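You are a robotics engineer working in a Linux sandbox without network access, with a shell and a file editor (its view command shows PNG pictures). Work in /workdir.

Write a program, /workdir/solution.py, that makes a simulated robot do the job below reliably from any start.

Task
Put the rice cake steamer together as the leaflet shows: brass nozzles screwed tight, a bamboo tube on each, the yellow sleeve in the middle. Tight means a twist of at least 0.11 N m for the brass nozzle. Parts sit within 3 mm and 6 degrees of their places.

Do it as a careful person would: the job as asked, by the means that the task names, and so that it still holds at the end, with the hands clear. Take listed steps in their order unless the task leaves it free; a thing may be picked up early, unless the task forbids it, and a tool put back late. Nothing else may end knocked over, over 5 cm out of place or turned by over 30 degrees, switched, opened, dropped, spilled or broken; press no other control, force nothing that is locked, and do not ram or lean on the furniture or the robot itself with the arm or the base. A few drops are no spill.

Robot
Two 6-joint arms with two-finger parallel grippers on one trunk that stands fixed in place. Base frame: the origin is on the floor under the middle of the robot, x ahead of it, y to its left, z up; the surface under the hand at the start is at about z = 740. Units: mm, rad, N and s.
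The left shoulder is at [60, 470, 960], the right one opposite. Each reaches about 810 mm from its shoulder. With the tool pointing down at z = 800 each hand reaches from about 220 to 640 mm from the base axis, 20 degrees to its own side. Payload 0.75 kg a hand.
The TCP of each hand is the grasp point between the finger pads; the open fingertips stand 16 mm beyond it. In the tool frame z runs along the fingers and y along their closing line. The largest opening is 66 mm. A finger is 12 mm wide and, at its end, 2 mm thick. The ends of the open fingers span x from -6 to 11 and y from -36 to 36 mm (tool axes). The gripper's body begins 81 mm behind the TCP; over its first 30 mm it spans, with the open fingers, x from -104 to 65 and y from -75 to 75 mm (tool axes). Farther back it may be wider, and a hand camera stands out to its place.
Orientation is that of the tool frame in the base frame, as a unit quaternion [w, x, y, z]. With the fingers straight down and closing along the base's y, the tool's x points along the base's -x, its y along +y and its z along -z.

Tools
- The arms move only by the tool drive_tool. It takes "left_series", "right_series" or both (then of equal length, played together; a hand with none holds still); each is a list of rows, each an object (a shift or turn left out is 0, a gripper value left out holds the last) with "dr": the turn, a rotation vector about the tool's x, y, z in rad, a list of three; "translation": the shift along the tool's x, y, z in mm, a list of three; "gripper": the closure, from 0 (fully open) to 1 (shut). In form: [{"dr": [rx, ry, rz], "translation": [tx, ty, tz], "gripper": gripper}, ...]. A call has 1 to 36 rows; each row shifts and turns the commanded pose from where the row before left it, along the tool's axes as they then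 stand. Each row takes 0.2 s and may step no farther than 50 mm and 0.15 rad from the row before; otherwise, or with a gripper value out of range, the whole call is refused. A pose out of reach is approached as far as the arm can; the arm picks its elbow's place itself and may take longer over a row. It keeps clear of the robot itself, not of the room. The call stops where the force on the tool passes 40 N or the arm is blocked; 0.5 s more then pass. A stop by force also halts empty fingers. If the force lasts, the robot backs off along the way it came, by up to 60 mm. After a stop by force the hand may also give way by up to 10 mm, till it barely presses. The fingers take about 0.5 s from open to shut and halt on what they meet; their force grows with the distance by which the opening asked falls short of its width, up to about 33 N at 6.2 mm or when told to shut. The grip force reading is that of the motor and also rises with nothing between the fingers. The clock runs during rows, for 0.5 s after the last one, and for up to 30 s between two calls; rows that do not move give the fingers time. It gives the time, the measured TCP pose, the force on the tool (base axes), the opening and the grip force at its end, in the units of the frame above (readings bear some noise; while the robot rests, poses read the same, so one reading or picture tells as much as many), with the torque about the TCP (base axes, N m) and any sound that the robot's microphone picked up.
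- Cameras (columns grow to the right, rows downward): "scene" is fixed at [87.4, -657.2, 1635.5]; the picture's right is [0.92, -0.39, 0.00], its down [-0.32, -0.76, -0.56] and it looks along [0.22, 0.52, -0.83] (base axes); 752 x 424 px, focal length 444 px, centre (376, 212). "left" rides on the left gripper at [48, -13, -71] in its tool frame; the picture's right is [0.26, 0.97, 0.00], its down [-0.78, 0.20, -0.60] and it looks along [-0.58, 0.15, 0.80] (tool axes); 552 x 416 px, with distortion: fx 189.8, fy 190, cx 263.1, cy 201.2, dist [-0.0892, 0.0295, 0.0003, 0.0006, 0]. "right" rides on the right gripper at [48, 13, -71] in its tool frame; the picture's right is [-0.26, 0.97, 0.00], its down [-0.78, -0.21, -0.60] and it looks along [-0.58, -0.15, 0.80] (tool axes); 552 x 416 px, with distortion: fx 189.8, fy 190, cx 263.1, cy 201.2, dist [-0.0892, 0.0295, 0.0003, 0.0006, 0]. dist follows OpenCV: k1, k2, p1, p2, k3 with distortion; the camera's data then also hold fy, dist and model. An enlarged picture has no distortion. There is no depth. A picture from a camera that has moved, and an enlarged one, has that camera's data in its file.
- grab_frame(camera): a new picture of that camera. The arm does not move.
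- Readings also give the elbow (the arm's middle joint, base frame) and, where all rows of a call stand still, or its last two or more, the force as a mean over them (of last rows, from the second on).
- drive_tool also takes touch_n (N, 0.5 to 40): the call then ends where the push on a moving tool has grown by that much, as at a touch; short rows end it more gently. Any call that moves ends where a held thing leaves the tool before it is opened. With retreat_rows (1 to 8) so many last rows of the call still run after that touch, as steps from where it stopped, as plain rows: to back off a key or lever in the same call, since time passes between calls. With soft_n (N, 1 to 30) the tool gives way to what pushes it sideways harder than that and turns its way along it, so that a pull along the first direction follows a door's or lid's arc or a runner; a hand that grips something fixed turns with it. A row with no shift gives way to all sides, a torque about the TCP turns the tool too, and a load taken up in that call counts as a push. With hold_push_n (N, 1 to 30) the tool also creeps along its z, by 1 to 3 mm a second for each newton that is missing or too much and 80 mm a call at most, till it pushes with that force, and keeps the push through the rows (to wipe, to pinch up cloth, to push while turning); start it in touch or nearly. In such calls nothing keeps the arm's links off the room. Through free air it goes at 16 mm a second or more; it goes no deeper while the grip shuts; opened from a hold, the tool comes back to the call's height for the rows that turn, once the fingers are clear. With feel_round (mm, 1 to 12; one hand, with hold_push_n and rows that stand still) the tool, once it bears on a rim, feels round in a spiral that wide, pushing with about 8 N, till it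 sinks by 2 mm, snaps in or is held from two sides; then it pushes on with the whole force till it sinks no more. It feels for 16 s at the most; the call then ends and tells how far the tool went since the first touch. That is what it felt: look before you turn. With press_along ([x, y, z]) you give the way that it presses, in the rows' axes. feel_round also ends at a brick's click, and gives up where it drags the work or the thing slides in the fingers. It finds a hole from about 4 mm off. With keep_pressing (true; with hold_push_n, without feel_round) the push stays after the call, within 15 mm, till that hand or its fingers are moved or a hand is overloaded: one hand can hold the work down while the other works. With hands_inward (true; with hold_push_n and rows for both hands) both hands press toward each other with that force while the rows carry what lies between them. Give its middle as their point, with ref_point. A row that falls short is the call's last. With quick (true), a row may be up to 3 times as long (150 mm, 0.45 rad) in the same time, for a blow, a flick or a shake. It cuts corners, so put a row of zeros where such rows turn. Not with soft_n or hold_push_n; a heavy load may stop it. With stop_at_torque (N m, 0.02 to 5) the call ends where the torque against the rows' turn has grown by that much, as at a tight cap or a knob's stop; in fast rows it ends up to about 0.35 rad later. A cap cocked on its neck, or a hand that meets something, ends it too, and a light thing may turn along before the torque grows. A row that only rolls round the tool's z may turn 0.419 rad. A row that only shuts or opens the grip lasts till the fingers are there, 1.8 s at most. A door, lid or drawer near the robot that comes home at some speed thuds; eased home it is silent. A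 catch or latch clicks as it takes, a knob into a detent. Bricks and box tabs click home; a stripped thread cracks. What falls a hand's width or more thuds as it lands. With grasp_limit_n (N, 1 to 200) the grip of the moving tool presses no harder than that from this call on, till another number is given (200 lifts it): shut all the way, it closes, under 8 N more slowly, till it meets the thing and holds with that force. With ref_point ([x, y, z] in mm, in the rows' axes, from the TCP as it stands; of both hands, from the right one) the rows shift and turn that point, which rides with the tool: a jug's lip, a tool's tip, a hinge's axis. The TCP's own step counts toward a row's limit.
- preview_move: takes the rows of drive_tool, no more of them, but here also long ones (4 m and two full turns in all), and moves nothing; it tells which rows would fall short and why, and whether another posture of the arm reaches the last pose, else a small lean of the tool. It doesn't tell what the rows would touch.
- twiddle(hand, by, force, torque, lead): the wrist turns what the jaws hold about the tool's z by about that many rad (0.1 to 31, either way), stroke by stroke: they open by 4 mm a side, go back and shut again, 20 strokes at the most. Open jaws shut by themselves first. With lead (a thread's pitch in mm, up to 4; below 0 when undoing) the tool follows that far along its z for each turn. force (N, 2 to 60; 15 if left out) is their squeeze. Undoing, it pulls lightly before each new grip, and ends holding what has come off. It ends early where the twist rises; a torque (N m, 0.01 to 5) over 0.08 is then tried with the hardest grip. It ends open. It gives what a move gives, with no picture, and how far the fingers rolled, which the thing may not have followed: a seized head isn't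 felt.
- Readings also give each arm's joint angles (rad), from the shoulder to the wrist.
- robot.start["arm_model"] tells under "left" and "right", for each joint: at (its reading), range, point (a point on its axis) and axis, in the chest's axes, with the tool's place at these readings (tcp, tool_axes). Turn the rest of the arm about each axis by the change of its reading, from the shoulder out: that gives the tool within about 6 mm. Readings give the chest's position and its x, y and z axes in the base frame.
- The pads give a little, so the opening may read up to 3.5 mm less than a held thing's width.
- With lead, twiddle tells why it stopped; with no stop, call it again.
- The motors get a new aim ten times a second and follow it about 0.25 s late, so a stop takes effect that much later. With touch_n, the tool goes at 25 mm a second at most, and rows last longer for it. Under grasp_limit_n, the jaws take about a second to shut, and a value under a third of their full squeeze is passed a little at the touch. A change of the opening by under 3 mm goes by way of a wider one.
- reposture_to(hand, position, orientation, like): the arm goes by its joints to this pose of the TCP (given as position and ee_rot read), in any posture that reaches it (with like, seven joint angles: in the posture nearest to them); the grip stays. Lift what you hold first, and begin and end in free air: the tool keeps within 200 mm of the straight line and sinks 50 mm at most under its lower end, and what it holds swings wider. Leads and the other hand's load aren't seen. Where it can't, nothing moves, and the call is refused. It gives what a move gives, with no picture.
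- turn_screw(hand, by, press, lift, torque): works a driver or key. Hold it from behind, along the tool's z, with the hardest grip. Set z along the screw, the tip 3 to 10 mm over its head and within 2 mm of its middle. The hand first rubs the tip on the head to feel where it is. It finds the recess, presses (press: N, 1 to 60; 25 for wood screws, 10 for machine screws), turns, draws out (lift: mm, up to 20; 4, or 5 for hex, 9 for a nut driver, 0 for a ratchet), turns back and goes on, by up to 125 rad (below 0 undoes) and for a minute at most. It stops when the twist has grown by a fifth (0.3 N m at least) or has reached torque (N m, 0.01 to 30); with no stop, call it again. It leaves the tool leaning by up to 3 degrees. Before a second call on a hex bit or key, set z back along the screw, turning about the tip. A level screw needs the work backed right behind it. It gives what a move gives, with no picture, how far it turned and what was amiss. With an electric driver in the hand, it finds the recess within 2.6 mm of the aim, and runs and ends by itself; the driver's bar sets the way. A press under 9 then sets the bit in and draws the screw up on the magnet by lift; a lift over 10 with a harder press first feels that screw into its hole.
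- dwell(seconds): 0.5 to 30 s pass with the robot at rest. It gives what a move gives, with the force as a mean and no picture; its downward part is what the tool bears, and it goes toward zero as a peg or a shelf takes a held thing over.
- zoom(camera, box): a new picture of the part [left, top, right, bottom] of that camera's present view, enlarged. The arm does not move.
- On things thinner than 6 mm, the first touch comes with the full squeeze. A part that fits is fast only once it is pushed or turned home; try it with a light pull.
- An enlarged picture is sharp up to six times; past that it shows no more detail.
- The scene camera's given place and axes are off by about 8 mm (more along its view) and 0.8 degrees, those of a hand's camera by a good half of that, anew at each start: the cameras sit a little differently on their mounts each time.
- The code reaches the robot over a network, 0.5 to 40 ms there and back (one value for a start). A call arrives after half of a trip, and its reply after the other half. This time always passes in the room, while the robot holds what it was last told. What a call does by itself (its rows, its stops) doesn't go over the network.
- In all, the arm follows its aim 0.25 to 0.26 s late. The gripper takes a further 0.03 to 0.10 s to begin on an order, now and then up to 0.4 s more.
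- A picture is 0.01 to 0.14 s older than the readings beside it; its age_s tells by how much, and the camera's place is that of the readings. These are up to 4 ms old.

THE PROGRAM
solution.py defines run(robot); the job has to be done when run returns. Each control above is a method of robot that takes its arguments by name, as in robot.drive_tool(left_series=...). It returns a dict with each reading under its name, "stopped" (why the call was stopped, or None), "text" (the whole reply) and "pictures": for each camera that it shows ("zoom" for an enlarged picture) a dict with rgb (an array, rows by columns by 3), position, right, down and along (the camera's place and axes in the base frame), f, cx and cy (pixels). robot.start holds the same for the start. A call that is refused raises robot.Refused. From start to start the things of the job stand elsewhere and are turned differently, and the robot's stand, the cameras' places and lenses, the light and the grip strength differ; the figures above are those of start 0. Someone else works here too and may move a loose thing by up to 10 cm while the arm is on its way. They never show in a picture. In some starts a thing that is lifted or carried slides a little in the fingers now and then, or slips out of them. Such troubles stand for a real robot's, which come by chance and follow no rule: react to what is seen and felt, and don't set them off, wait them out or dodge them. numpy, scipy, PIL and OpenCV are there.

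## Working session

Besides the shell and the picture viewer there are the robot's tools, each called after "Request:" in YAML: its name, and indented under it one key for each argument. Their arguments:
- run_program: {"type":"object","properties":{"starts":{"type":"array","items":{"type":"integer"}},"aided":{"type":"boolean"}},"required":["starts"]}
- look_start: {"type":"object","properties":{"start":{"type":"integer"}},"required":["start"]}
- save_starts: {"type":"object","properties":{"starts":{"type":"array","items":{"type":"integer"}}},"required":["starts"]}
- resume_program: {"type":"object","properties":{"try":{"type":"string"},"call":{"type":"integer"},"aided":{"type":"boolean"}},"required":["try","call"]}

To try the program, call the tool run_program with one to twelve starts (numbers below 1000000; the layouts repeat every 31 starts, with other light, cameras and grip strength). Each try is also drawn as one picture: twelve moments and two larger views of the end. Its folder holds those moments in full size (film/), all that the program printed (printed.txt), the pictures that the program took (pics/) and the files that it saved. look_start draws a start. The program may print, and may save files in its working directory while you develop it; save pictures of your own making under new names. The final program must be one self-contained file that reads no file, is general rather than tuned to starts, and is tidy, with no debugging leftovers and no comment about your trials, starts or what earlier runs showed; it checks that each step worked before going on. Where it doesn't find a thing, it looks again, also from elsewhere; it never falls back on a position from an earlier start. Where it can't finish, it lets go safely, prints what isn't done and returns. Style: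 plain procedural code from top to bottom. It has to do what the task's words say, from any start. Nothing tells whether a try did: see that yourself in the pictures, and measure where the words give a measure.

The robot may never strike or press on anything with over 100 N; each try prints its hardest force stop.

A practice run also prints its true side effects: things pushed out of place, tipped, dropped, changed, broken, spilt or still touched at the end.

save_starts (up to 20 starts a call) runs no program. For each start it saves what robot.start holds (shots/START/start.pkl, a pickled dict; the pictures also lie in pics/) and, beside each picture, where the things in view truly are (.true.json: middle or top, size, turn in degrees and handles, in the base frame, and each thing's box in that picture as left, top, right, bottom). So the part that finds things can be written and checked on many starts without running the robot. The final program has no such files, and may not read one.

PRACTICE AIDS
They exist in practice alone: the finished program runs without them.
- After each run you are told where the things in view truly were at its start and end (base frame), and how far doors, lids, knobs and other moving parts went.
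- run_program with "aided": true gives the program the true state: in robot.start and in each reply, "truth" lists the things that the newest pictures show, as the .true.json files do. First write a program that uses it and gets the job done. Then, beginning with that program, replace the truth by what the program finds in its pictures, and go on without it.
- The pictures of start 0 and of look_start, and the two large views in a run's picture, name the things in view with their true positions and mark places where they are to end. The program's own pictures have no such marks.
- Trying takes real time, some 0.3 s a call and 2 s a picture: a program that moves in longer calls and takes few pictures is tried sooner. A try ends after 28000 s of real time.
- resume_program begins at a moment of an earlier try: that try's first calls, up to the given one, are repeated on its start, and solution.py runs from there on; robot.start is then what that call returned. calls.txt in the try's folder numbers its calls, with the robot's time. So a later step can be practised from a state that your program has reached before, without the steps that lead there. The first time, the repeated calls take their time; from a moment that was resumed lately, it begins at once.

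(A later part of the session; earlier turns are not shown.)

View /workdir/m.png

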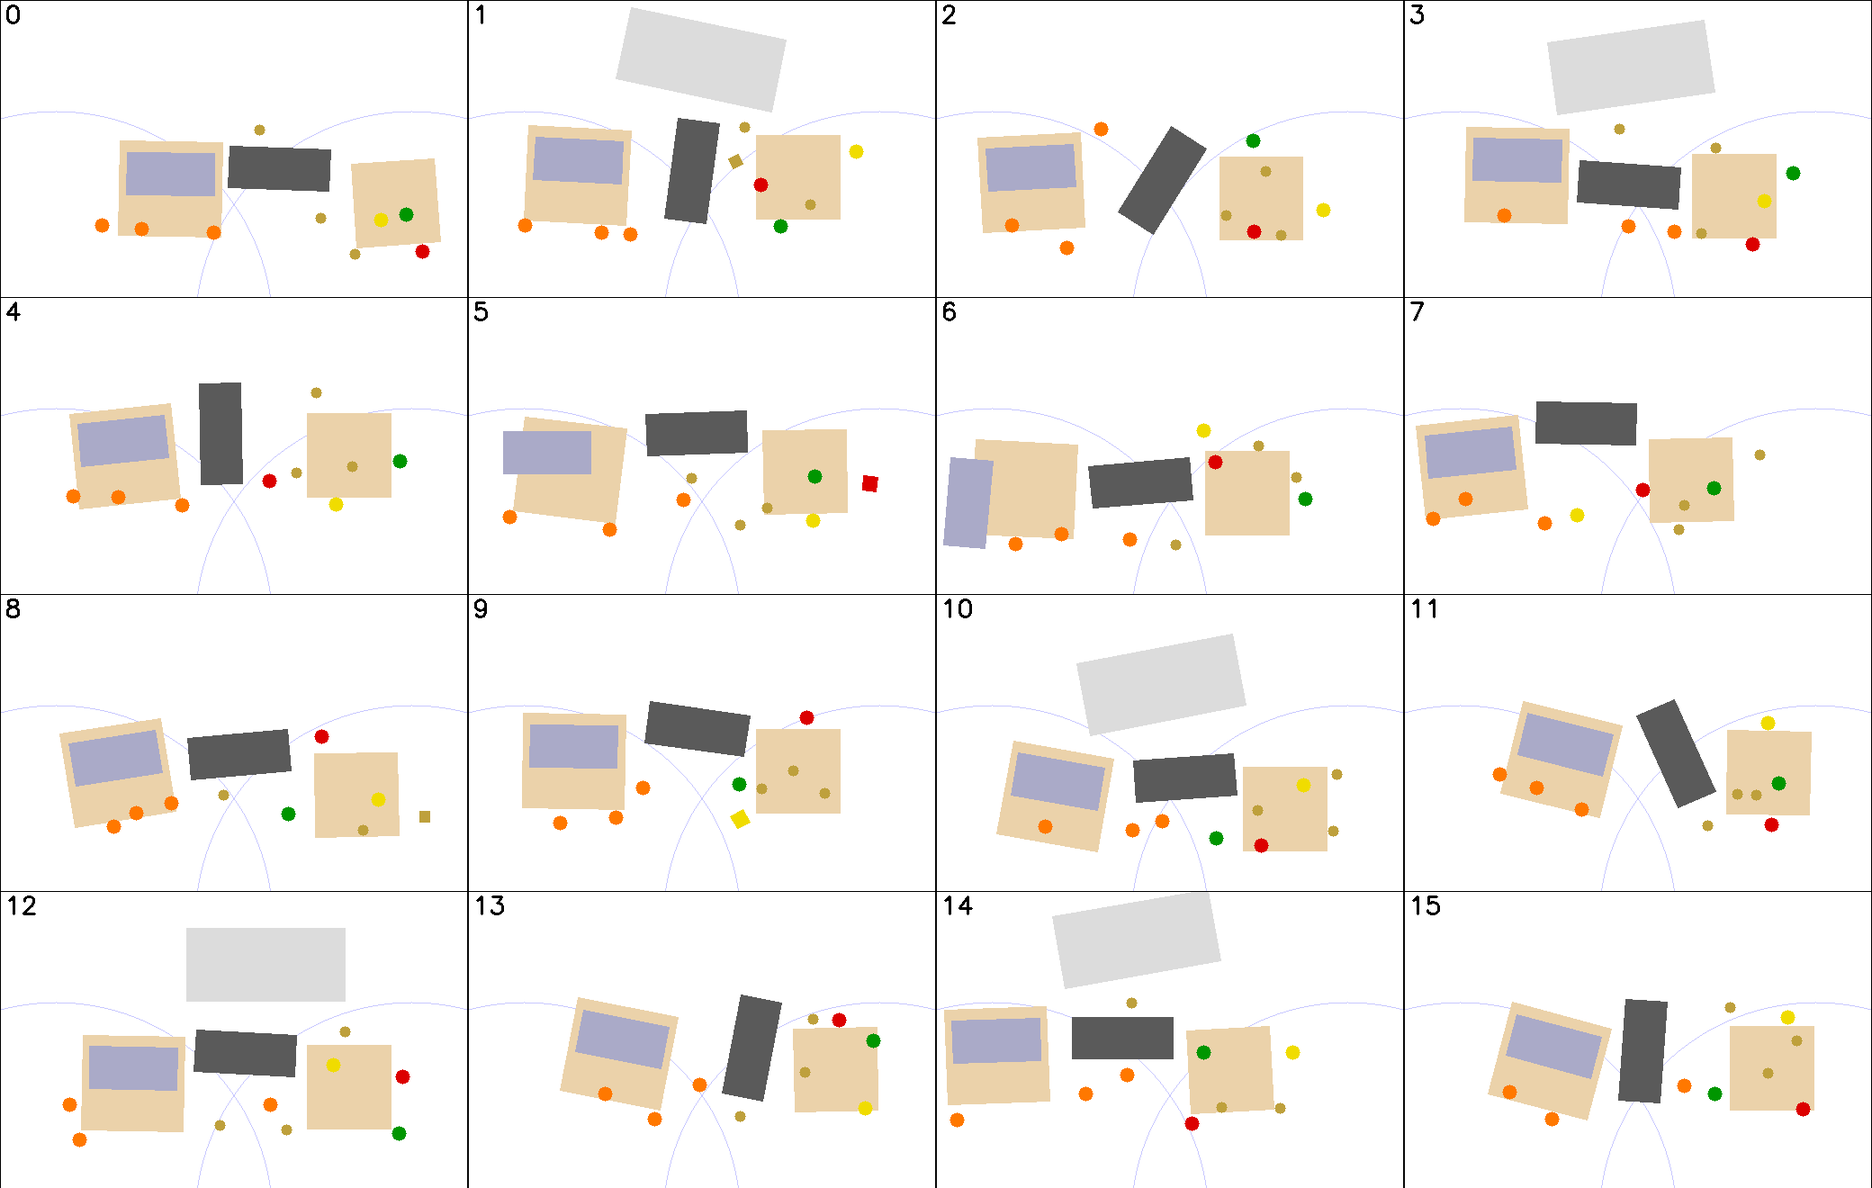

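```bash
cd /workdir; ls runs; ls runs/016_start2 runs/018_start2 | head -70; for r in 016 017 018; do echo == $r; cut -c1-170 runs/${r}_start2/printed.txt | tail -32; done
```

```text
002_start0
003_start0
004_start0
004_start10
005_start0
006_start1
007_start13
007_start3
007_start4
007_start6
007_start8
007_start9
008_start2
009_start2
010_start2
011_start2
012_start2
013_start2
014_start2
015_start2
016_start2
017_start2
018_start2
019_start2
020_start0
020_start1
020_start11
020_start14
020_start15
020_start2
020_start4
020_start5
020_start6
020_start7
020_start8
020_start9
runs/016_start2:
calls.txt
d0006_nozzle.png
d0024_nozzle.png
d0041_nozzle.png
film
film.png
g0.pkl
g1.pkl
g2.pkl
log.pkl
pics
printed.txt
solution.py
stop.pkl
t.pkl

runs/018_start2:
calls.txt
d0007_lid.png
d0007_nozzle.png
d0012_tube.png
d0023_tube.png
d0040_tube.png
film
film.png
log.pkl
pics
printed.txt
solution.py
== 016
[-68.7   0.   13.9] z[-0.9  0.4] yaw-97.0
grip [-70.9  -0.5  12.6] q6 2.6 lag -0.008 0.0 [408.0, 105.0, 828.0] -164.0 [408.0, 35.0, 811.0] -90.0 [408.0, 36.0, 772.0] -90.0  
checkpoint g0 14
 [-70.5   1.4  12.5] q6 1.61 lag -0.016 0.04 [408.0, 106.0, 828.0] 139.0 [407.0, 36.0, 812.0] -90.0 [408.0, 36.0, 772.0] -90.0  
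 [-69.4   0.9  12.1] q6 0.61 lag -0.018 0.08 [407.0, 107.0, 828.0] 83.0 [407.0, 37.0, 812.0] -90.0 [407.0, 36.0, 772.0] -90.0  
 [-67.3  -0.9  11.7] q6 -0.39 lag -0.019 0.06 [407.0, 107.0, 827.0] 27.0 [407.0, 37.0, 811.0] -90.0 [407.0, 36.0, 772.0] -90.0  
 [-67.8  -3.1  11.5] q6 -1.39 lag -0.014 0.04 [407.0, 107.0, 827.0] -29.0 [407.0, 37.0, 811.0] -90.0 [407.0, 36.0, 772.0] -90.0  
 [-69.4  -3.   11.2] q6 -2.39 lag -0.018 0.04 [408.0, 106.0, 827.0] -84.0 [408.0, 36.0, 811.0] -90.0 [407.0, 36.0, 772.0] -90.0  
 meas nozzle [403.8 108.  810. ] z[0.6 1. ] yaw172.8 d [-0.5  0.2 -1. ] 0.78 121
[-68.9  -0.5  12.9] z[-0.9  0.4] yaw-97.0
grip [-69.8  -0.6  13.4] q6 2.6 lag -0.009 -0.02 [408.0, 106.0, 827.0] -84.0 [408.0, 36.0, 811.0] -90.0 [407.0, 36.0, 772.0] -90.0  
checkpoint g1 31
 [-70.6   0.   13.7] q6 1.6 lag -0.014 0.07 [407.0, 107.0, 827.0] -140.0 [407.0, 37.0, 812.0] -90.0 [407.0, 36.0, 772.0] -90.0  
 [-69.3  -0.2  13.6] q6 0.6 lag -0.011 0.05 [407.0, 107.0, 827.0] 163.0 [407.0, 37.0, 812.0] -90.0 [407.0, 36.0, 772.0] -90.0  
 [-68.6  -1.7  14. ] q6 -0.4 lag -0.011 0.01 [406.0, 108.0, 827.0] 106.0 [406.0, 38.0, 812.0] -90.0 [407.0, 37.0, 772.0] -90.0  
 [-68.9  -2.4  14.4] q6 -1.38 lag -0.028 0.18 [407.0, 107.0, 828.0] 52.0 [407.0, 37.0, 813.0] -90.0 [407.0, 37.0, 772.0] -90.0  
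 [-70.1  -0.6  14.6] q6 -2.37 lag -0.038 0.24 [407.0, 107.0, 827.0] 41.0 [407.0, 37.0, 813.0] -90.0 [407.0, 37.0, 772.0] -90.0  
 meas nozzle [402.5 109.8 809.1] z[0.6 1. ] yaw172.8 d [-1.3  1.8 -0.9] 0.78 124
[-70.6  -1.8  12. ] z[-0.9  0.4] yaw-97.0
grip [-71.6  -2.   12.7] q6 2.6 lag -0.008 0.01 [407.0, 107.0, 826.0] 42.0 [406.0, 37.0, 812.0] -90.0 [407.0, 37.0, 772.0] -90.0  
checkpoint g2 49
 [-69.6  -0.7  15. ] q6 2.17 lag 0.0 -0.04 [408.0, 107.0, 828.0] 42.0 [408.0, 37.0, 813.0] -90.0 [407.0, 37.0, 772.0] -90.0  stopped in row 3 (left hand): the torque grew
checkpoint stop 50
+ [-69.6  -0.8  14.9] q6 2.15 lag -0.04 0.25 [408.0, 107.0, 828.0] 41.0 [407.0, 37.0, 813.0] -91.0 [407.0, 37.0, 772.0] -90.0  
+ [-69.3  -0.9  14.9] q6 2.09 lag -0.044 0.31 [408.0, 107.0, 827.0] 41.0 [407.0, 37.0, 813.0] -91.0 [407.0, 37.0, 772.0] -90.0  
+ [-68.8  -1.1  15. ] q6 2.03 lag -0.043 0.31 [408.0, 107.0, 827.0] 41.0 [407.0, 37.0, 813.0] -91.0 [407.0, 37.0, 772.0] -90.0  
+ [-68.4  -1.5  14.9] q6 1.96 lag -0.035 0.23 [408.0, 107.0, 827.0] 41.0 [407.0, 37.0, 813.0] -91.0 [407.0, 37.0, 772.0] -90.0  
+ [-67.6  -2.5  13.8] q6 1.89 lag -0.02 0.07 [408.0, 108.0, 826.0] 41.0 [407.0, 38.0, 812.0] -90.0 [407.0, 38.0, 772.0] -90.0  
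+ [-67.4  -3.   13.7] q6 1.83 lag -0.024 0.07 [408.0, 108.0, 826.0] 41.0 [408.0, 38.0, 812.0] -90.0 [407.0, 38.0, 772.0] -90.0  
+ [-67.3  -3.2  13.8] q6 1.78 lag -0.032 0.19 [408.0, 108.0, 826.0] 41.0 [408.0, 38.0, 812.0] -90.0 [407.0, 38.0, 772.0] -90.0  
+ [-67.1  -3.8  13.7] q6 1.72 lag -0.031 0.19 [408.0, 108.0, 826.0] 41.0 [408.0, 38.0, 812.0] -90.0 [407.0, 38.0, 772.0] -90.0  
checkpoint t 58
== 017
 [ 2.7  0.  16. ] tw -0.26 -1.8  [408, 36, 830] 116 [408, 36, 812] -90 [409, 36, 772] -90
 [ 0.3 -0.2 15.7] tw -0.23 -0.7  [408, 37, 830] 12 [408, 37, 812] -90 [409, 36, 772] -90
 meas nozzle [404.1  39.4 812. ] z[-0.3  1.4] yaw12.6 d [ 0.2 -0.  -1. ] 0.8 122
grip [ 0.6  0.1 14.6] tw -0.35 -0.7  [408, 37, 829] 12 [408, 37, 811] -90 [409, 36, 772] -90
 [ 0.  -0.2 14.7] tw -0.29 -0.3  [408, 38, 829] -91 [408, 38, 812] -90 [408, 37, 772] -90
 [ 0.  -0.4 14.5] tw -0.25 -0.3  [407, 38, 829] 166 [407, 38, 812] -90 [408, 37, 772] -90
 [ 0.5 -0.3 13.5] tw -0.29 0.0  [408, 37, 828] 63 [408, 37, 812] -90 [408, 37, 772] -90
 meas nozzle [404.5  40.1 810.5] z[-2.   0.8] yaw63.1 d [ 0.8  0.8 -0.4] 0.72 119
grip [-0.3  0.7 13. ] tw -0.34 5.0  [408, 37, 828] 63 [408, 37, 811] -90 [408, 37, 772] -90
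 [ 0.8  1.4 12.2] tw -0.24 6.0  [408, 37, 827] -39 [408, 37, 811] -90 [408, 37, 772] -90
 [ 1.3  0.  11.8] tw -0.27 4.3  [408, 37, 827] -142 [408, 37, 811] -90 [408, 37, 772] -90
 [ 0.1  0.1 11.3] tw -0.26 5.0  [408, 37, 826] 115 [408, 37, 811] -90 [408, 37, 772] -90
 meas nozzle [404.7  40.4 809.7] z[-1.3 -0.9] yaw114.2 d [0.6 0.7 1.1] 0.73 121
grip [ 0.3  1.1 12.4] tw -0.35 4.7  [409, 37, 826] 114 [409, 37, 811] -90 [408, 37, 772] -90
 [-0.3 -1.  12.2] tw -0.23 -2.9  [407, 38, 826] 19 [407, 38, 812] -91 [407, 38, 772] -91
 [-2.7 -0.1 12.8] tw -0.1 -1.4  [407, 38, 826] 12 [407, 38, 811] -91 [407, 38, 772] -91
 [ 1.3  2.1 12.8] tw -0.14 3.0  [407, 37, 826] 12 [407, 37, 811] -91 [407, 38, 772] -91
 meas nozzle [404.6  40.2 810.4] z[-0.9 -1.4] yaw166.3 d [-1.6  1.8  0.3] 0.72 115
grip [-0.5  0.6 13. ] tw -0.26 9.6  [408, 37, 826] 12 [408, 37, 811] -91 [407, 38, 772] -91
 [ 4.1 -5.2  9.9] tw -0.29 9.0  [417, 33, 826] 13 [417, 33, 811] -90 [416, 34, 772] -90
 [ 4.4 -5.5  9.6] tw -0.07 1.6  [417, 33, 826] 13 [417, 33, 811] -90 [416, 34, 772] -90
 [ 3.3 -8.1  9.5] tw -0.06 -0.1  [421, 26, 826] 14 [421, 26, 811] -90 [420, 27, 772] -90
 meas nozzle [396.2  35.6 806.8] z[1.8 0.4] yaw-40.8 d [ 0.3 -0.9 -0. ] 0.09 126
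grip [ 4.3 -7.9  9.4] tw -0.03 5.0  [432, 17, 826] 16 [432, 17, 811] -87 [431, 18, 772] -87
+ [  6.  -14.    9.5] tw -0.04 0.7  [432, 18, 826] 16 [432, 18, 811] -87 [431, 18, 772] -87
+ [  5.7 -14.    9.6] tw 0.03 0.3  [432, 18, 826] 16 [432, 18, 811] -87 [431, 18, 772] -87
+ [  5.4 -14.6   9.6] tw -0.05 0.4  [432, 18, 826] 16 [432, 18, 811] -87 [431, 18, 772] -87
+ [  4.9 -14.6   9.6] tw -0.05 0.7  [432, 18, 826] 16 [432, 18, 811] -87 [431, 18, 772] -87
 meas lid [402.4  39.  797.3] z[0.1 0.2] yaw-90.7 d [-1.6 -0.7 -0. ] 0.07 297
 meas nozzle [390.3  33.6 807. ] z[ 2.3 -0.3] yaw-53.1 d [ 1.  -1.4  0.1] 0.05 147
 meas boiler [401.4  42.3 738.3] z[-0.  0.] yaw-90.5 d [-2.1  3.5 -0.2] 0.17 97
checkpoint two 152
== 018
 meas lid [404.1  39.2 798. ] z[0.1 0.2] yaw-90.3 d [0.2 0.1 0.7] 0.71 318
 meas nozzle [404.7 109.3 809.5] z[-0. -0.] yaw0.0 d [ 0.2  0.  -0.3] 0.77 146
 meas tube [ 356.8 -144.4  750.1] z[-0.  0.] yaw-47.0 d [-1.5  0.6  0.1] 0.57 65
 meas tube [ 356.8 -144.4  750.1] z[-0.  0.] yaw-47.0 d [0. 0. 0.] 0.0 0
at [-296.1 -175.6 1176.8] z[-35.1  26.1] yaw-137.8 F [-1.6, 1.9, 1.2] M [0.2, 0.11, 0.03] w 53.9 0.0 
grip [-296.7 -176.4 1176.6] z[-35.3  25.9] yaw-137.5 F [-1.2, 1.7, 2.0] M [-0.04, -0.01, 0.02] w 0.0 25.5 
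 meas tube [ 461.9 -575.2  839.4] z[ 7.6 51.8] yaw-38.5 d [0. 0. 0.] 0.0 0
hold [-394.7 -117.4 -663.9] z[-12.9  41.7] yaw90.7
Traceback (most recent call last):
  File "solution.py", line 712, in run
    put(U,hold,pointing(D(57),D(35)),821,844,N,[843,840,836,831,826,822,819,816,813,810])
    ~~~^^^^^^^^^^^^^^^^^^^^^^^^^^^^^^^^^^^^^^^^^^^^^^^^^^^^^^^^^^^^^^^^^^^^^^^^^^^^^^^^^^
  File "solution.py", line 702, in put
    line(h,shifted(tool(h),[0,0,goal(top+30)[2,3]-tool(h)[2,3]]))
    ~~~~^^^^^^^^^^^^^^^^^^^^^^^^^^^^^^^^^^^^^^^^^^^^^^^^^^^^^^^^^
  File "solution.py", line 190, in line
    return follow(hand, [between(A, T, s) for s in eased(*gap(A, T), speed)], **options)
  File "solution.py", line 155, in follow
    raise Trouble("a pose is out of reach")
<run_path>.Trouble: a pose is out of reach
```

```bash
cd /workdir; sed -n '/^def run/,$p' runs/017_start2/solution.py; sed -n '/^def run/,$p' runs/016_start2/solution.py; cut -c1-150 runs/017_start2/printed.txt | head -42;  cut -c1-150 runs/019_start2/printed.txt | head -60
```

```text
def run(robot):
    restore(robot,'016_start2/t');reforms();rest()
    h='left';B=find('boiler');L=find('lid');forget_aim(h)
    jaws(h,40);line(h,shifted(tool(h),[0,0,110]));jaws(h,66)
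    swing(h,frame(pointing(0),[360,40,960]));measure(h,L,(3,3,1),(0,0,1),others=[find('nozzle',[405,108])])
    N=find('nozzle',[332,418])
    hold=pick(h,N,pointing(D(20)),31,40)
    line(h,shifted(tool(h),[0,0,110]));R=pointing(D(95))
    goal=lambda z:frame(R,apply(L.pose,np.array([0,0,z]))-R@hold[:3,3])
    swing(h,goal(70));line(h,goal(STUD_TOP+10),60);settle(h,goal(STUD_TOP+10),hold[:3,3])
    N.pose=tool(h)@hold;v=look(h,cloud(L,N));measure(h,N,(1,1,1),(2,2,0),v=v,reaches=(2,1.2,.8,.6));measure(h,L,(1.5,1.5,1),(0,0,.5),v=v,others=[N],reaches=(2,1.2,.8,.6));hold=inverse(tool(h))@N.pose
    z=STUD_TOP+3;line(h,goal(z),25);settle(h,goal(z),hold[:3,3],within=.4)
    st=lambda w:print(w,np.round(apply(inverse(L.pose)@tool(h),hold[:3,3]),1),'tw',twist(h).round(2),S.reply[h+'_wrist_force'][2],trs(N,L,B))
    line(h,goal(PLATE+1),25);st('on');checkpoint('on')
    for s in range(6):
        for k in range(3):
            rollto(h,1.8);st('')
            if twist(h)>.1: break
        if twist(h)>.1: break
        N.pose=tool(h)@hold;jaws(h,30);line(h,shifted(tool(h),[0,0,5]),40)
        rollto(h,joints(h)[5]-2.7);measure(h,N,(2,2,3),(0,0,0));R=tool(h)[:3,:3];R=pointing(np.arctan2(-R[1,0],-R[0,0]))
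        g=frame(R,N.pose[:3,3]+[0,0,31.5]);line(h,g,30);settle(h,g,within=.4);jaws(h,0);hold=inverse(tool(h))@N.pose;follow(h,[shifted(g,[0,0,-3])]);st('grip')
    for k in range(4): rollto(h,.05);st('+')
    N.pose=tool(h)@hold;jaws(h,40);line(h,shifted(tool(h),[0,0,110]));jaws(h,66)
    swing(h,frame(pointing(0),[360,40,960]));v=measure(h,L,(3,3,1),(0,0,1),others=[N]);measure(h,N,v=v);measure(h,B,(3,3,1),(0,0,1),v=v,others=[L])
    swing(h,park(h));checkpoint('two')
def run(robot):
    restore(robot,'014_start2/s3');reforms();hold=S.hold
    h='left';B=find('boiler');L=find('lid');N=find('nozzle',[405,108])
    def st(w):
        f=lambda n,t:(lambda a:f"{a[0]} {a[1]}" if a else '')(tr(n,t.pose[:3,3]))
        print(w,np.round(apply(inverse(L.pose)@tool(h),hold[:3,3]),1),'q6',joints(h)[5].round(2),'lag',(S.arm[h].aim[5]-joints(h)[5]).round(3),S.reply[h+'_torque'][2],f('nozzle',N),f('lid',L),f('boiler',B),S.reply.get('sound',''),S.reply['stopped'] or '')
    rest();forget_aim(h);R=pointing(D(100));N.pose=tool(h)@hold
    for s in range(4):
        jaws(h,30);line(h,shifted(tool(h),[0,0,6]),40)
        rollto(h,joints(h)[5]-2.6);measure(h,N,(2,2,3),(0,0,0));print(pp(inverse(L.pose)@N.pose))
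        g=frame(R,N.pose[:3,3]+[0,0,31.5]);line(h,g,30);settle(h,g,within=.4);jaws(h,0);st('grip');checkpoint(f'g{s}')
        for k in range(5):
            rollto(h,1.0,step=.2,stop_at_torque=.12);st('')
            if S.reply['stopped']: break
        if S.reply['stopped']: break
    checkpoint('stop')
    for k in range(8):
        rollto(h,.06);st('+')
    checkpoint('t')
 meas lid [404.2  39.2 798. ] z[0.1 0.2] yaw-90.3 d [0.3 0.1 0.6] 0.7 320
 meas nozzle [327.4 420.6 750.5] z[-0. -0.] yaw-165.0 d [0.4 0.7 0.3] 0.86 145
 meas nozzle [327.3 420.7 750.7] z[-0. -0.] yaw-165.0 d [-0.1  0.1  0.2] 0.82 142
at [327.4 420.2 781.9] z[ 0.3 -0.2] yaw-160.1 F [1.1, -0.7, 2.3] M [0.02, 0.11, 0.04] w 39.5 0.0 
grip [327.3 420.4 781.9] z[ 0.3 -0. ] yaw-160.0 F [-0.4, 0.2, 2.9] M [-0.07, -0.21, -0.03] w 16.4 33.1 
 meas nozzle [328.  422.7 790.7] z[-0.2 -0.1] yaw-164.8 d [0.7 0.5 0.4] 0.85 97
hold [-0.2  0.4 31.1] z[ 0.1 -0.2] yaw5.0
 meas nozzle [405.1  39.4 828.8] z[ 0.7 -0.2] yaw-90.0 d [ 0.6  0.2 -0.3] 0.68 98
 meas lid [404.   39.7 797.3] z[0.1 0.2] yaw-90.4 d [-0.2  0.5 -0.7] 0.64 213
on [ 2.2  2.  19.8] tw -0.32 7.2  [410, 35, 834] -88 [407, 37, 811] -91 [407, 37, 772] -90
checkpoint on 39
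 [ 7.4 -4.7 19.5] tw -0.28 6.3  [402, 31, 834] 170 T2 [407, 37, 811] -91 [407, 37, 772] -90
 [ 4.8 -3.7 19.8] tw -0.26 3.4  [404, 34, 835] 68 T1 [407, 37, 811] -91 [407, 37, 772] -90
 [ 0.2 -0.5 15.7] tw -0.22 5.5  [408, 37, 831] -34 [408, 37, 811] -90 [407, 37, 772] -90
 meas nozzle [404.4  39.6 814.2] z[0.3 0.1] yaw-38.9 d [0.8 0.  1.3] 0.87 124
grip [ 1.   0.5 16.7] tw -0.26 3.5  [408, 37, 831] -37 [408, 37, 811] -90 [409, 37, 772] -90
 [ 2.7  2.4 16.3] tw -0.25 1.7  [409, 36, 830] -141 [409, 36, 811] -90 [409, 37, 772] -90
 [ 2.7  0.  16. ] tw -0.26 -1.8  [408, 36, 830] 116 [408, 36, 812] -90 [409, 36, 772] -90
 [ 0.3 -0.2 15.7] tw -0.23 -0.7  [408, 37, 830] 12 [408, 37, 812] -90 [409, 36, 772] -90
 meas nozzle [404.1  39.4 812. ] z[-0.3  1.4] yaw12.6 d [ 0.2 -0.  -1. ] 0.8 122
grip [ 0.6  0.1 14.6] tw -0.35 -0.7  [408, 37, 829] 12 [408, 37, 811] -90 [409, 36, 772] -90
 [ 0.  -0.2 14.7] tw -0.29 -0.3  [408, 38, 829] -91 [408, 38, 812] -90 [408, 37, 772] -90
 [ 0.  -0.4 14.5] tw -0.25 -0.3  [407, 38, 829] 166 [407, 38, 812] -90 [408, 37, 772] -90
 [ 0.5 -0.3 13.5] tw -0.29 0.0  [408, 37, 828] 63 [408, 37, 812] -90 [408, 37, 772] -90
 meas nozzle [404.5  40.1 810.5] z[-2.   0.8] yaw63.1 d [ 0.8  0.8 -0.4] 0.72 119
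grip [-0.3  0.7 13. ] tw -0.34 5.0  [408, 37, 828] 63 [408, 37, 811] -90 [408, 37, 772] -90
 [ 0.8  1.4 12.2] tw -0.24 6.0  [408, 37, 827] -39 [408, 37, 811] -90 [408, 37, 772] -90
 [ 1.3  0.  11.8] tw -0.27 4.3  [408, 37, 827] -142 [408, 37, 811] -90 [408, 37, 772] -90
 [ 0.1  0.1 11.3] tw -0.26 5.0  [408, 37, 826] 115 [408, 37, 811] -90 [408, 37, 772] -90
 meas nozzle [404.7  40.4 809.7] z[-1.3 -0.9] yaw114.2 d [0.6 0.7 1.1] 0.73 121
grip [ 0.3  1.1 12.4] tw -0.35 4.7  [409, 37, 826] 114 [409, 37, 811] -90 [408, 37, 772] -90
 [-0.3 -1.  12.2] tw -0.23 -2.9  [407, 38, 826] 19 [407, 38, 812] -91 [407, 38, 772] -91
 [-2.7 -0.1 12.8] tw -0.1 -1.4  [407, 38, 826] 12 [407, 38, 811] -91 [407, 38, 772] -91
 [ 1.3  2.1 12.8] tw -0.14 3.0  [407, 37, 826] 12 [407, 37, 811] -91 [407, 38, 772] -91
 meas nozzle [404.6  40.2 810.4] z[-0.9 -1.4] yaw166.3 d [-1.6  1.8  0.3] 0.72 115
grip [-0.5  0.6 13. ] tw -0.26 9.6  [408, 37, 826] 12 [408, 37, 811] -91 [407, 38, 772] -91
 [ 4.1 -5.2  9.9] tw -0.29 9.0  [417, 33, 826] 13 [417, 33, 811] -90 [416, 34, 772] -90
 [ 4.4 -5.5  9.6] tw -0.07 1.6  [417, 33, 826] 13 [417, 33, 811] -90 [416, 34, 772] -90
 [ 3.3 -8.1  9.5] tw -0.06 -0.1  [421, 26, 826] 14 [421, 26, 811] -90 [420, 27, 772] -90
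 meas nozzle [396.2  35.6 806.8] z[1.8 0.4] yaw-40.8 d [ 0.3 -0.9 -0. ] 0.09 126
grip [ 4.3 -7.9  9.4] tw -0.03 5.0  [432, 17, 826] 16 [432, 17, 811] -87 [431, 18, 772] -87
+ [  6.  -14.    9.5] tw -0.04 0.7  [432, 18, 826] 16 [432, 18, 811] -87 [431, 18, 772] -87
 meas lid [404.2  39.3 798. ] z[0.1 0.2] yaw-90.3 d [0.2 0.2 0.7] 0.71 320
 meas nozzle [404.7 109.3 809.4] z[-0. -0.] yaw0.0 d [ 0.2  0.  -0.4] 0.75 146
 [ 259.1 -394.9 1052.4] z[-0.7  0.8] yaw-176.4 F [1.0, 0.3, -4.1] M [0.12, -0.12, 0.0] w 65.8 0.0 
 meas tube [ 358.4 -145.5  751.3] z[-0.  0.] yaw-47.0 d [ 0.1 -0.5  1.3] 0.65 135
 meas tube [ 358.1 -145.8  751.3] z[-0.  0.] yaw-47.0 d [-0.3 -0.3 -0. ] 0.71 135
at [ 359.4 -143.9  842. ] z[ 3.1 32.9] yaw-96.2 F [3.6, 2.5, -2.6] M [-0.01, 0.07, 0.13] w 53.7 0.1 
grip [ 359.3 -143.9  842.1] z[ 3.1 32.9] yaw-96.2 F [2.6, 2.0, 0.1] M [0.02, -0.01, -0.02] w 27.6 32.9 
 meas tube [ 354.8 -149.3  785.5] z[-0.2  0.6] yaw-46.2 d [0.9 0.4 0.4] 0.84 114
hold [53.9 -0.2 73.2] z[-33.3   0.7] yaw-55.1
 meas tube [404.8 109.7 858.1] z[-0.2  0.9] yaw-74.7 d [-0.7 -0.4 -0.4] 0.79 114
 meas nozzle [405.9 110.2 809.2] z[-0. -0.] yaw0.0 d [ 1.2  0.8 -0.2] 0.76 65
843 [ 2.  -0.2  5. ] [-5.4, -8.4, -1.3] 27.6  [410, 106, 903] -75 T1
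840 [-0.2  2.1  0.1] [-3.6, -7.2, 0.4] 27.6  [409, 108, 895] -75 T1
836 [0.9 1.2 2.9] [5.4, 10.3, 1.4] 27.6  [409, 108, 893] -75
831 [ 0.  -0.9  0.2] [-0.9, 0.2, 2.2] 27.6  [408, 106, 886] -75
826 [-0.9 -1.2 -2. ] [0.4, 0.8, 1.1] 27.6  [408, 106, 879] -75 T1
822 [-0.8 -1.6 -1.1] [-6.5, -9.0, 1.8] 27.6  [408, 106, 875] -75 T1
819 [1.4 1.6 1.7] [0.9, 2.0, 4.6] 27.5  [409, 108, 875] -75 T1
816 [2.1 2.5 4.6] [2.3, 3.5, 9.6] 27.5  [409, 108, 875] -75 T1
813 [1.6 3.1 7.6] [3.5, 7.1, 12.4] 27.5  [409, 108, 875] -76 T1
810 [ 1.4  2.6 10.2] [-4.5, -8.0, 12.8] 27.5  [409, 108, 875] -76 T1
 meas tube [405.9 110.8 820.7] z[-0.3  0.1] yaw-74.6 d [-1.5 -2.   0.5] 0.73 135
 [408, 108, 875] -76 [408, 107, 826] 41 [407, 37, 811] -91 [407, 37, 772] -90
checkpoint tube 65
 meas sleeve [ 317.1 -221.   750.9] z[-0. -0.] yaw-105.0 d [ 0.1 -1.1  1. ] 0.78 118
 meas sleeve [ 316.5 -220.5  750.6] z[-0. -0.] yaw-105.0 d [-0.6  0.5 -0.3] 0.8 123
at [ 316.5 -220.4  789.7] z[-17.5  36.4] yaw-65.0 F [0.5, -0.5, -3.3] M [0.02, -0.02, -0.02] w 61.4 0.1 
grip [ 316.7 -220.3  790.5] z[-17.6  36.5] yaw-64.5 F [0.6, 0.4, -0.5] M [0.04, 0.02, 0.0] w 36.4 32.9 
 meas sleeve [ 317.3 -220.3  793.6] z[-1.2  1.2] yaw-105.5 d [-0.4  0.1  0.6] 0.92 107
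hold [27.8  0.3 27.9] z[-41.6   0.3] yaw51.0
 meas sleeve [404.7 110.5 941.5] z[0.6 1.5] yaw-170.7 d [-0.3 -0.6  0.4] 0.94 105
 meas tube [405.9 110.7 821. ] z[0.2 0.7] yaw-74.6 d [ 0.  -0.1  0.2] 0.73 64
931 [-0.3  0.4  5.4] [-3.1, -5.6, 0.7] 36.4  [408, 108, 964] -171 T2
928 [ 0.6  0.7 -0.4] [1.0, 1.9, 1.5] 36.4  [408, 108, 955] -171 T1
925 [0.1 0.7 0.8] [3.4, 8.0, 0.4] 36.4  [408, 108, 953] -170 T1
920 [ 0.1  1.6 -2.3] [1.1, 2.3, 3.0] 36.4  [408, 109, 945] -170 T1
912 [ 1.4  0.2 -0.1] [0.3, 0.3, 1.8] 36.4  [409, 108, 939] -171 T1
900 [ 0.8 -0.7 -0.8] [1.4, 1.3, 2.1] 36.4  [408, 107, 927] -171 T1
885 [-0.5 -0.5 -0.1] [0.9, 1.6, 2.1] 36.4  [407, 107, 912] -171 T1
870 [-0.8  0.2 -1.7] [-0.9, -1.5, 1.6] 36.4  [407, 108, 896] -171 T1
855 [ 0.5 -0.5  1.3] [0.3, 1.6, 2.7] 36.4  [408, 107, 884] -171 T1
840 [ 1.4  0.5 -0.7] [0.4, 0.3, 1.8] 36.4  [409, 108, 867] -171 T1
830 [ 1.3 -0.2  0.5] [-0.3, 1.7, 1.8] 36.4  [409, 108, 858] -171 T1
823 [ 0.4 -0.9 -1.8] [-1.0, -2.1, 1.4] 36.4  [408, 107, 849] -171
819 [0.  0.8 1.4] [0.9, 0.4, 3.3] 36.4  [407, 108, 848] -170 T1
 meas sleeve [405.7 111.9 820. ] z[0.1 0.5] yaw-170.5 d [-0.6 -0.8 -0.4] 0.57 124
 [408, 109, 848] -171 [408, 107, 826] 41 [407, 37, 811] -91 [407, 37, 772] -90
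checkpoint sleeve 125
```

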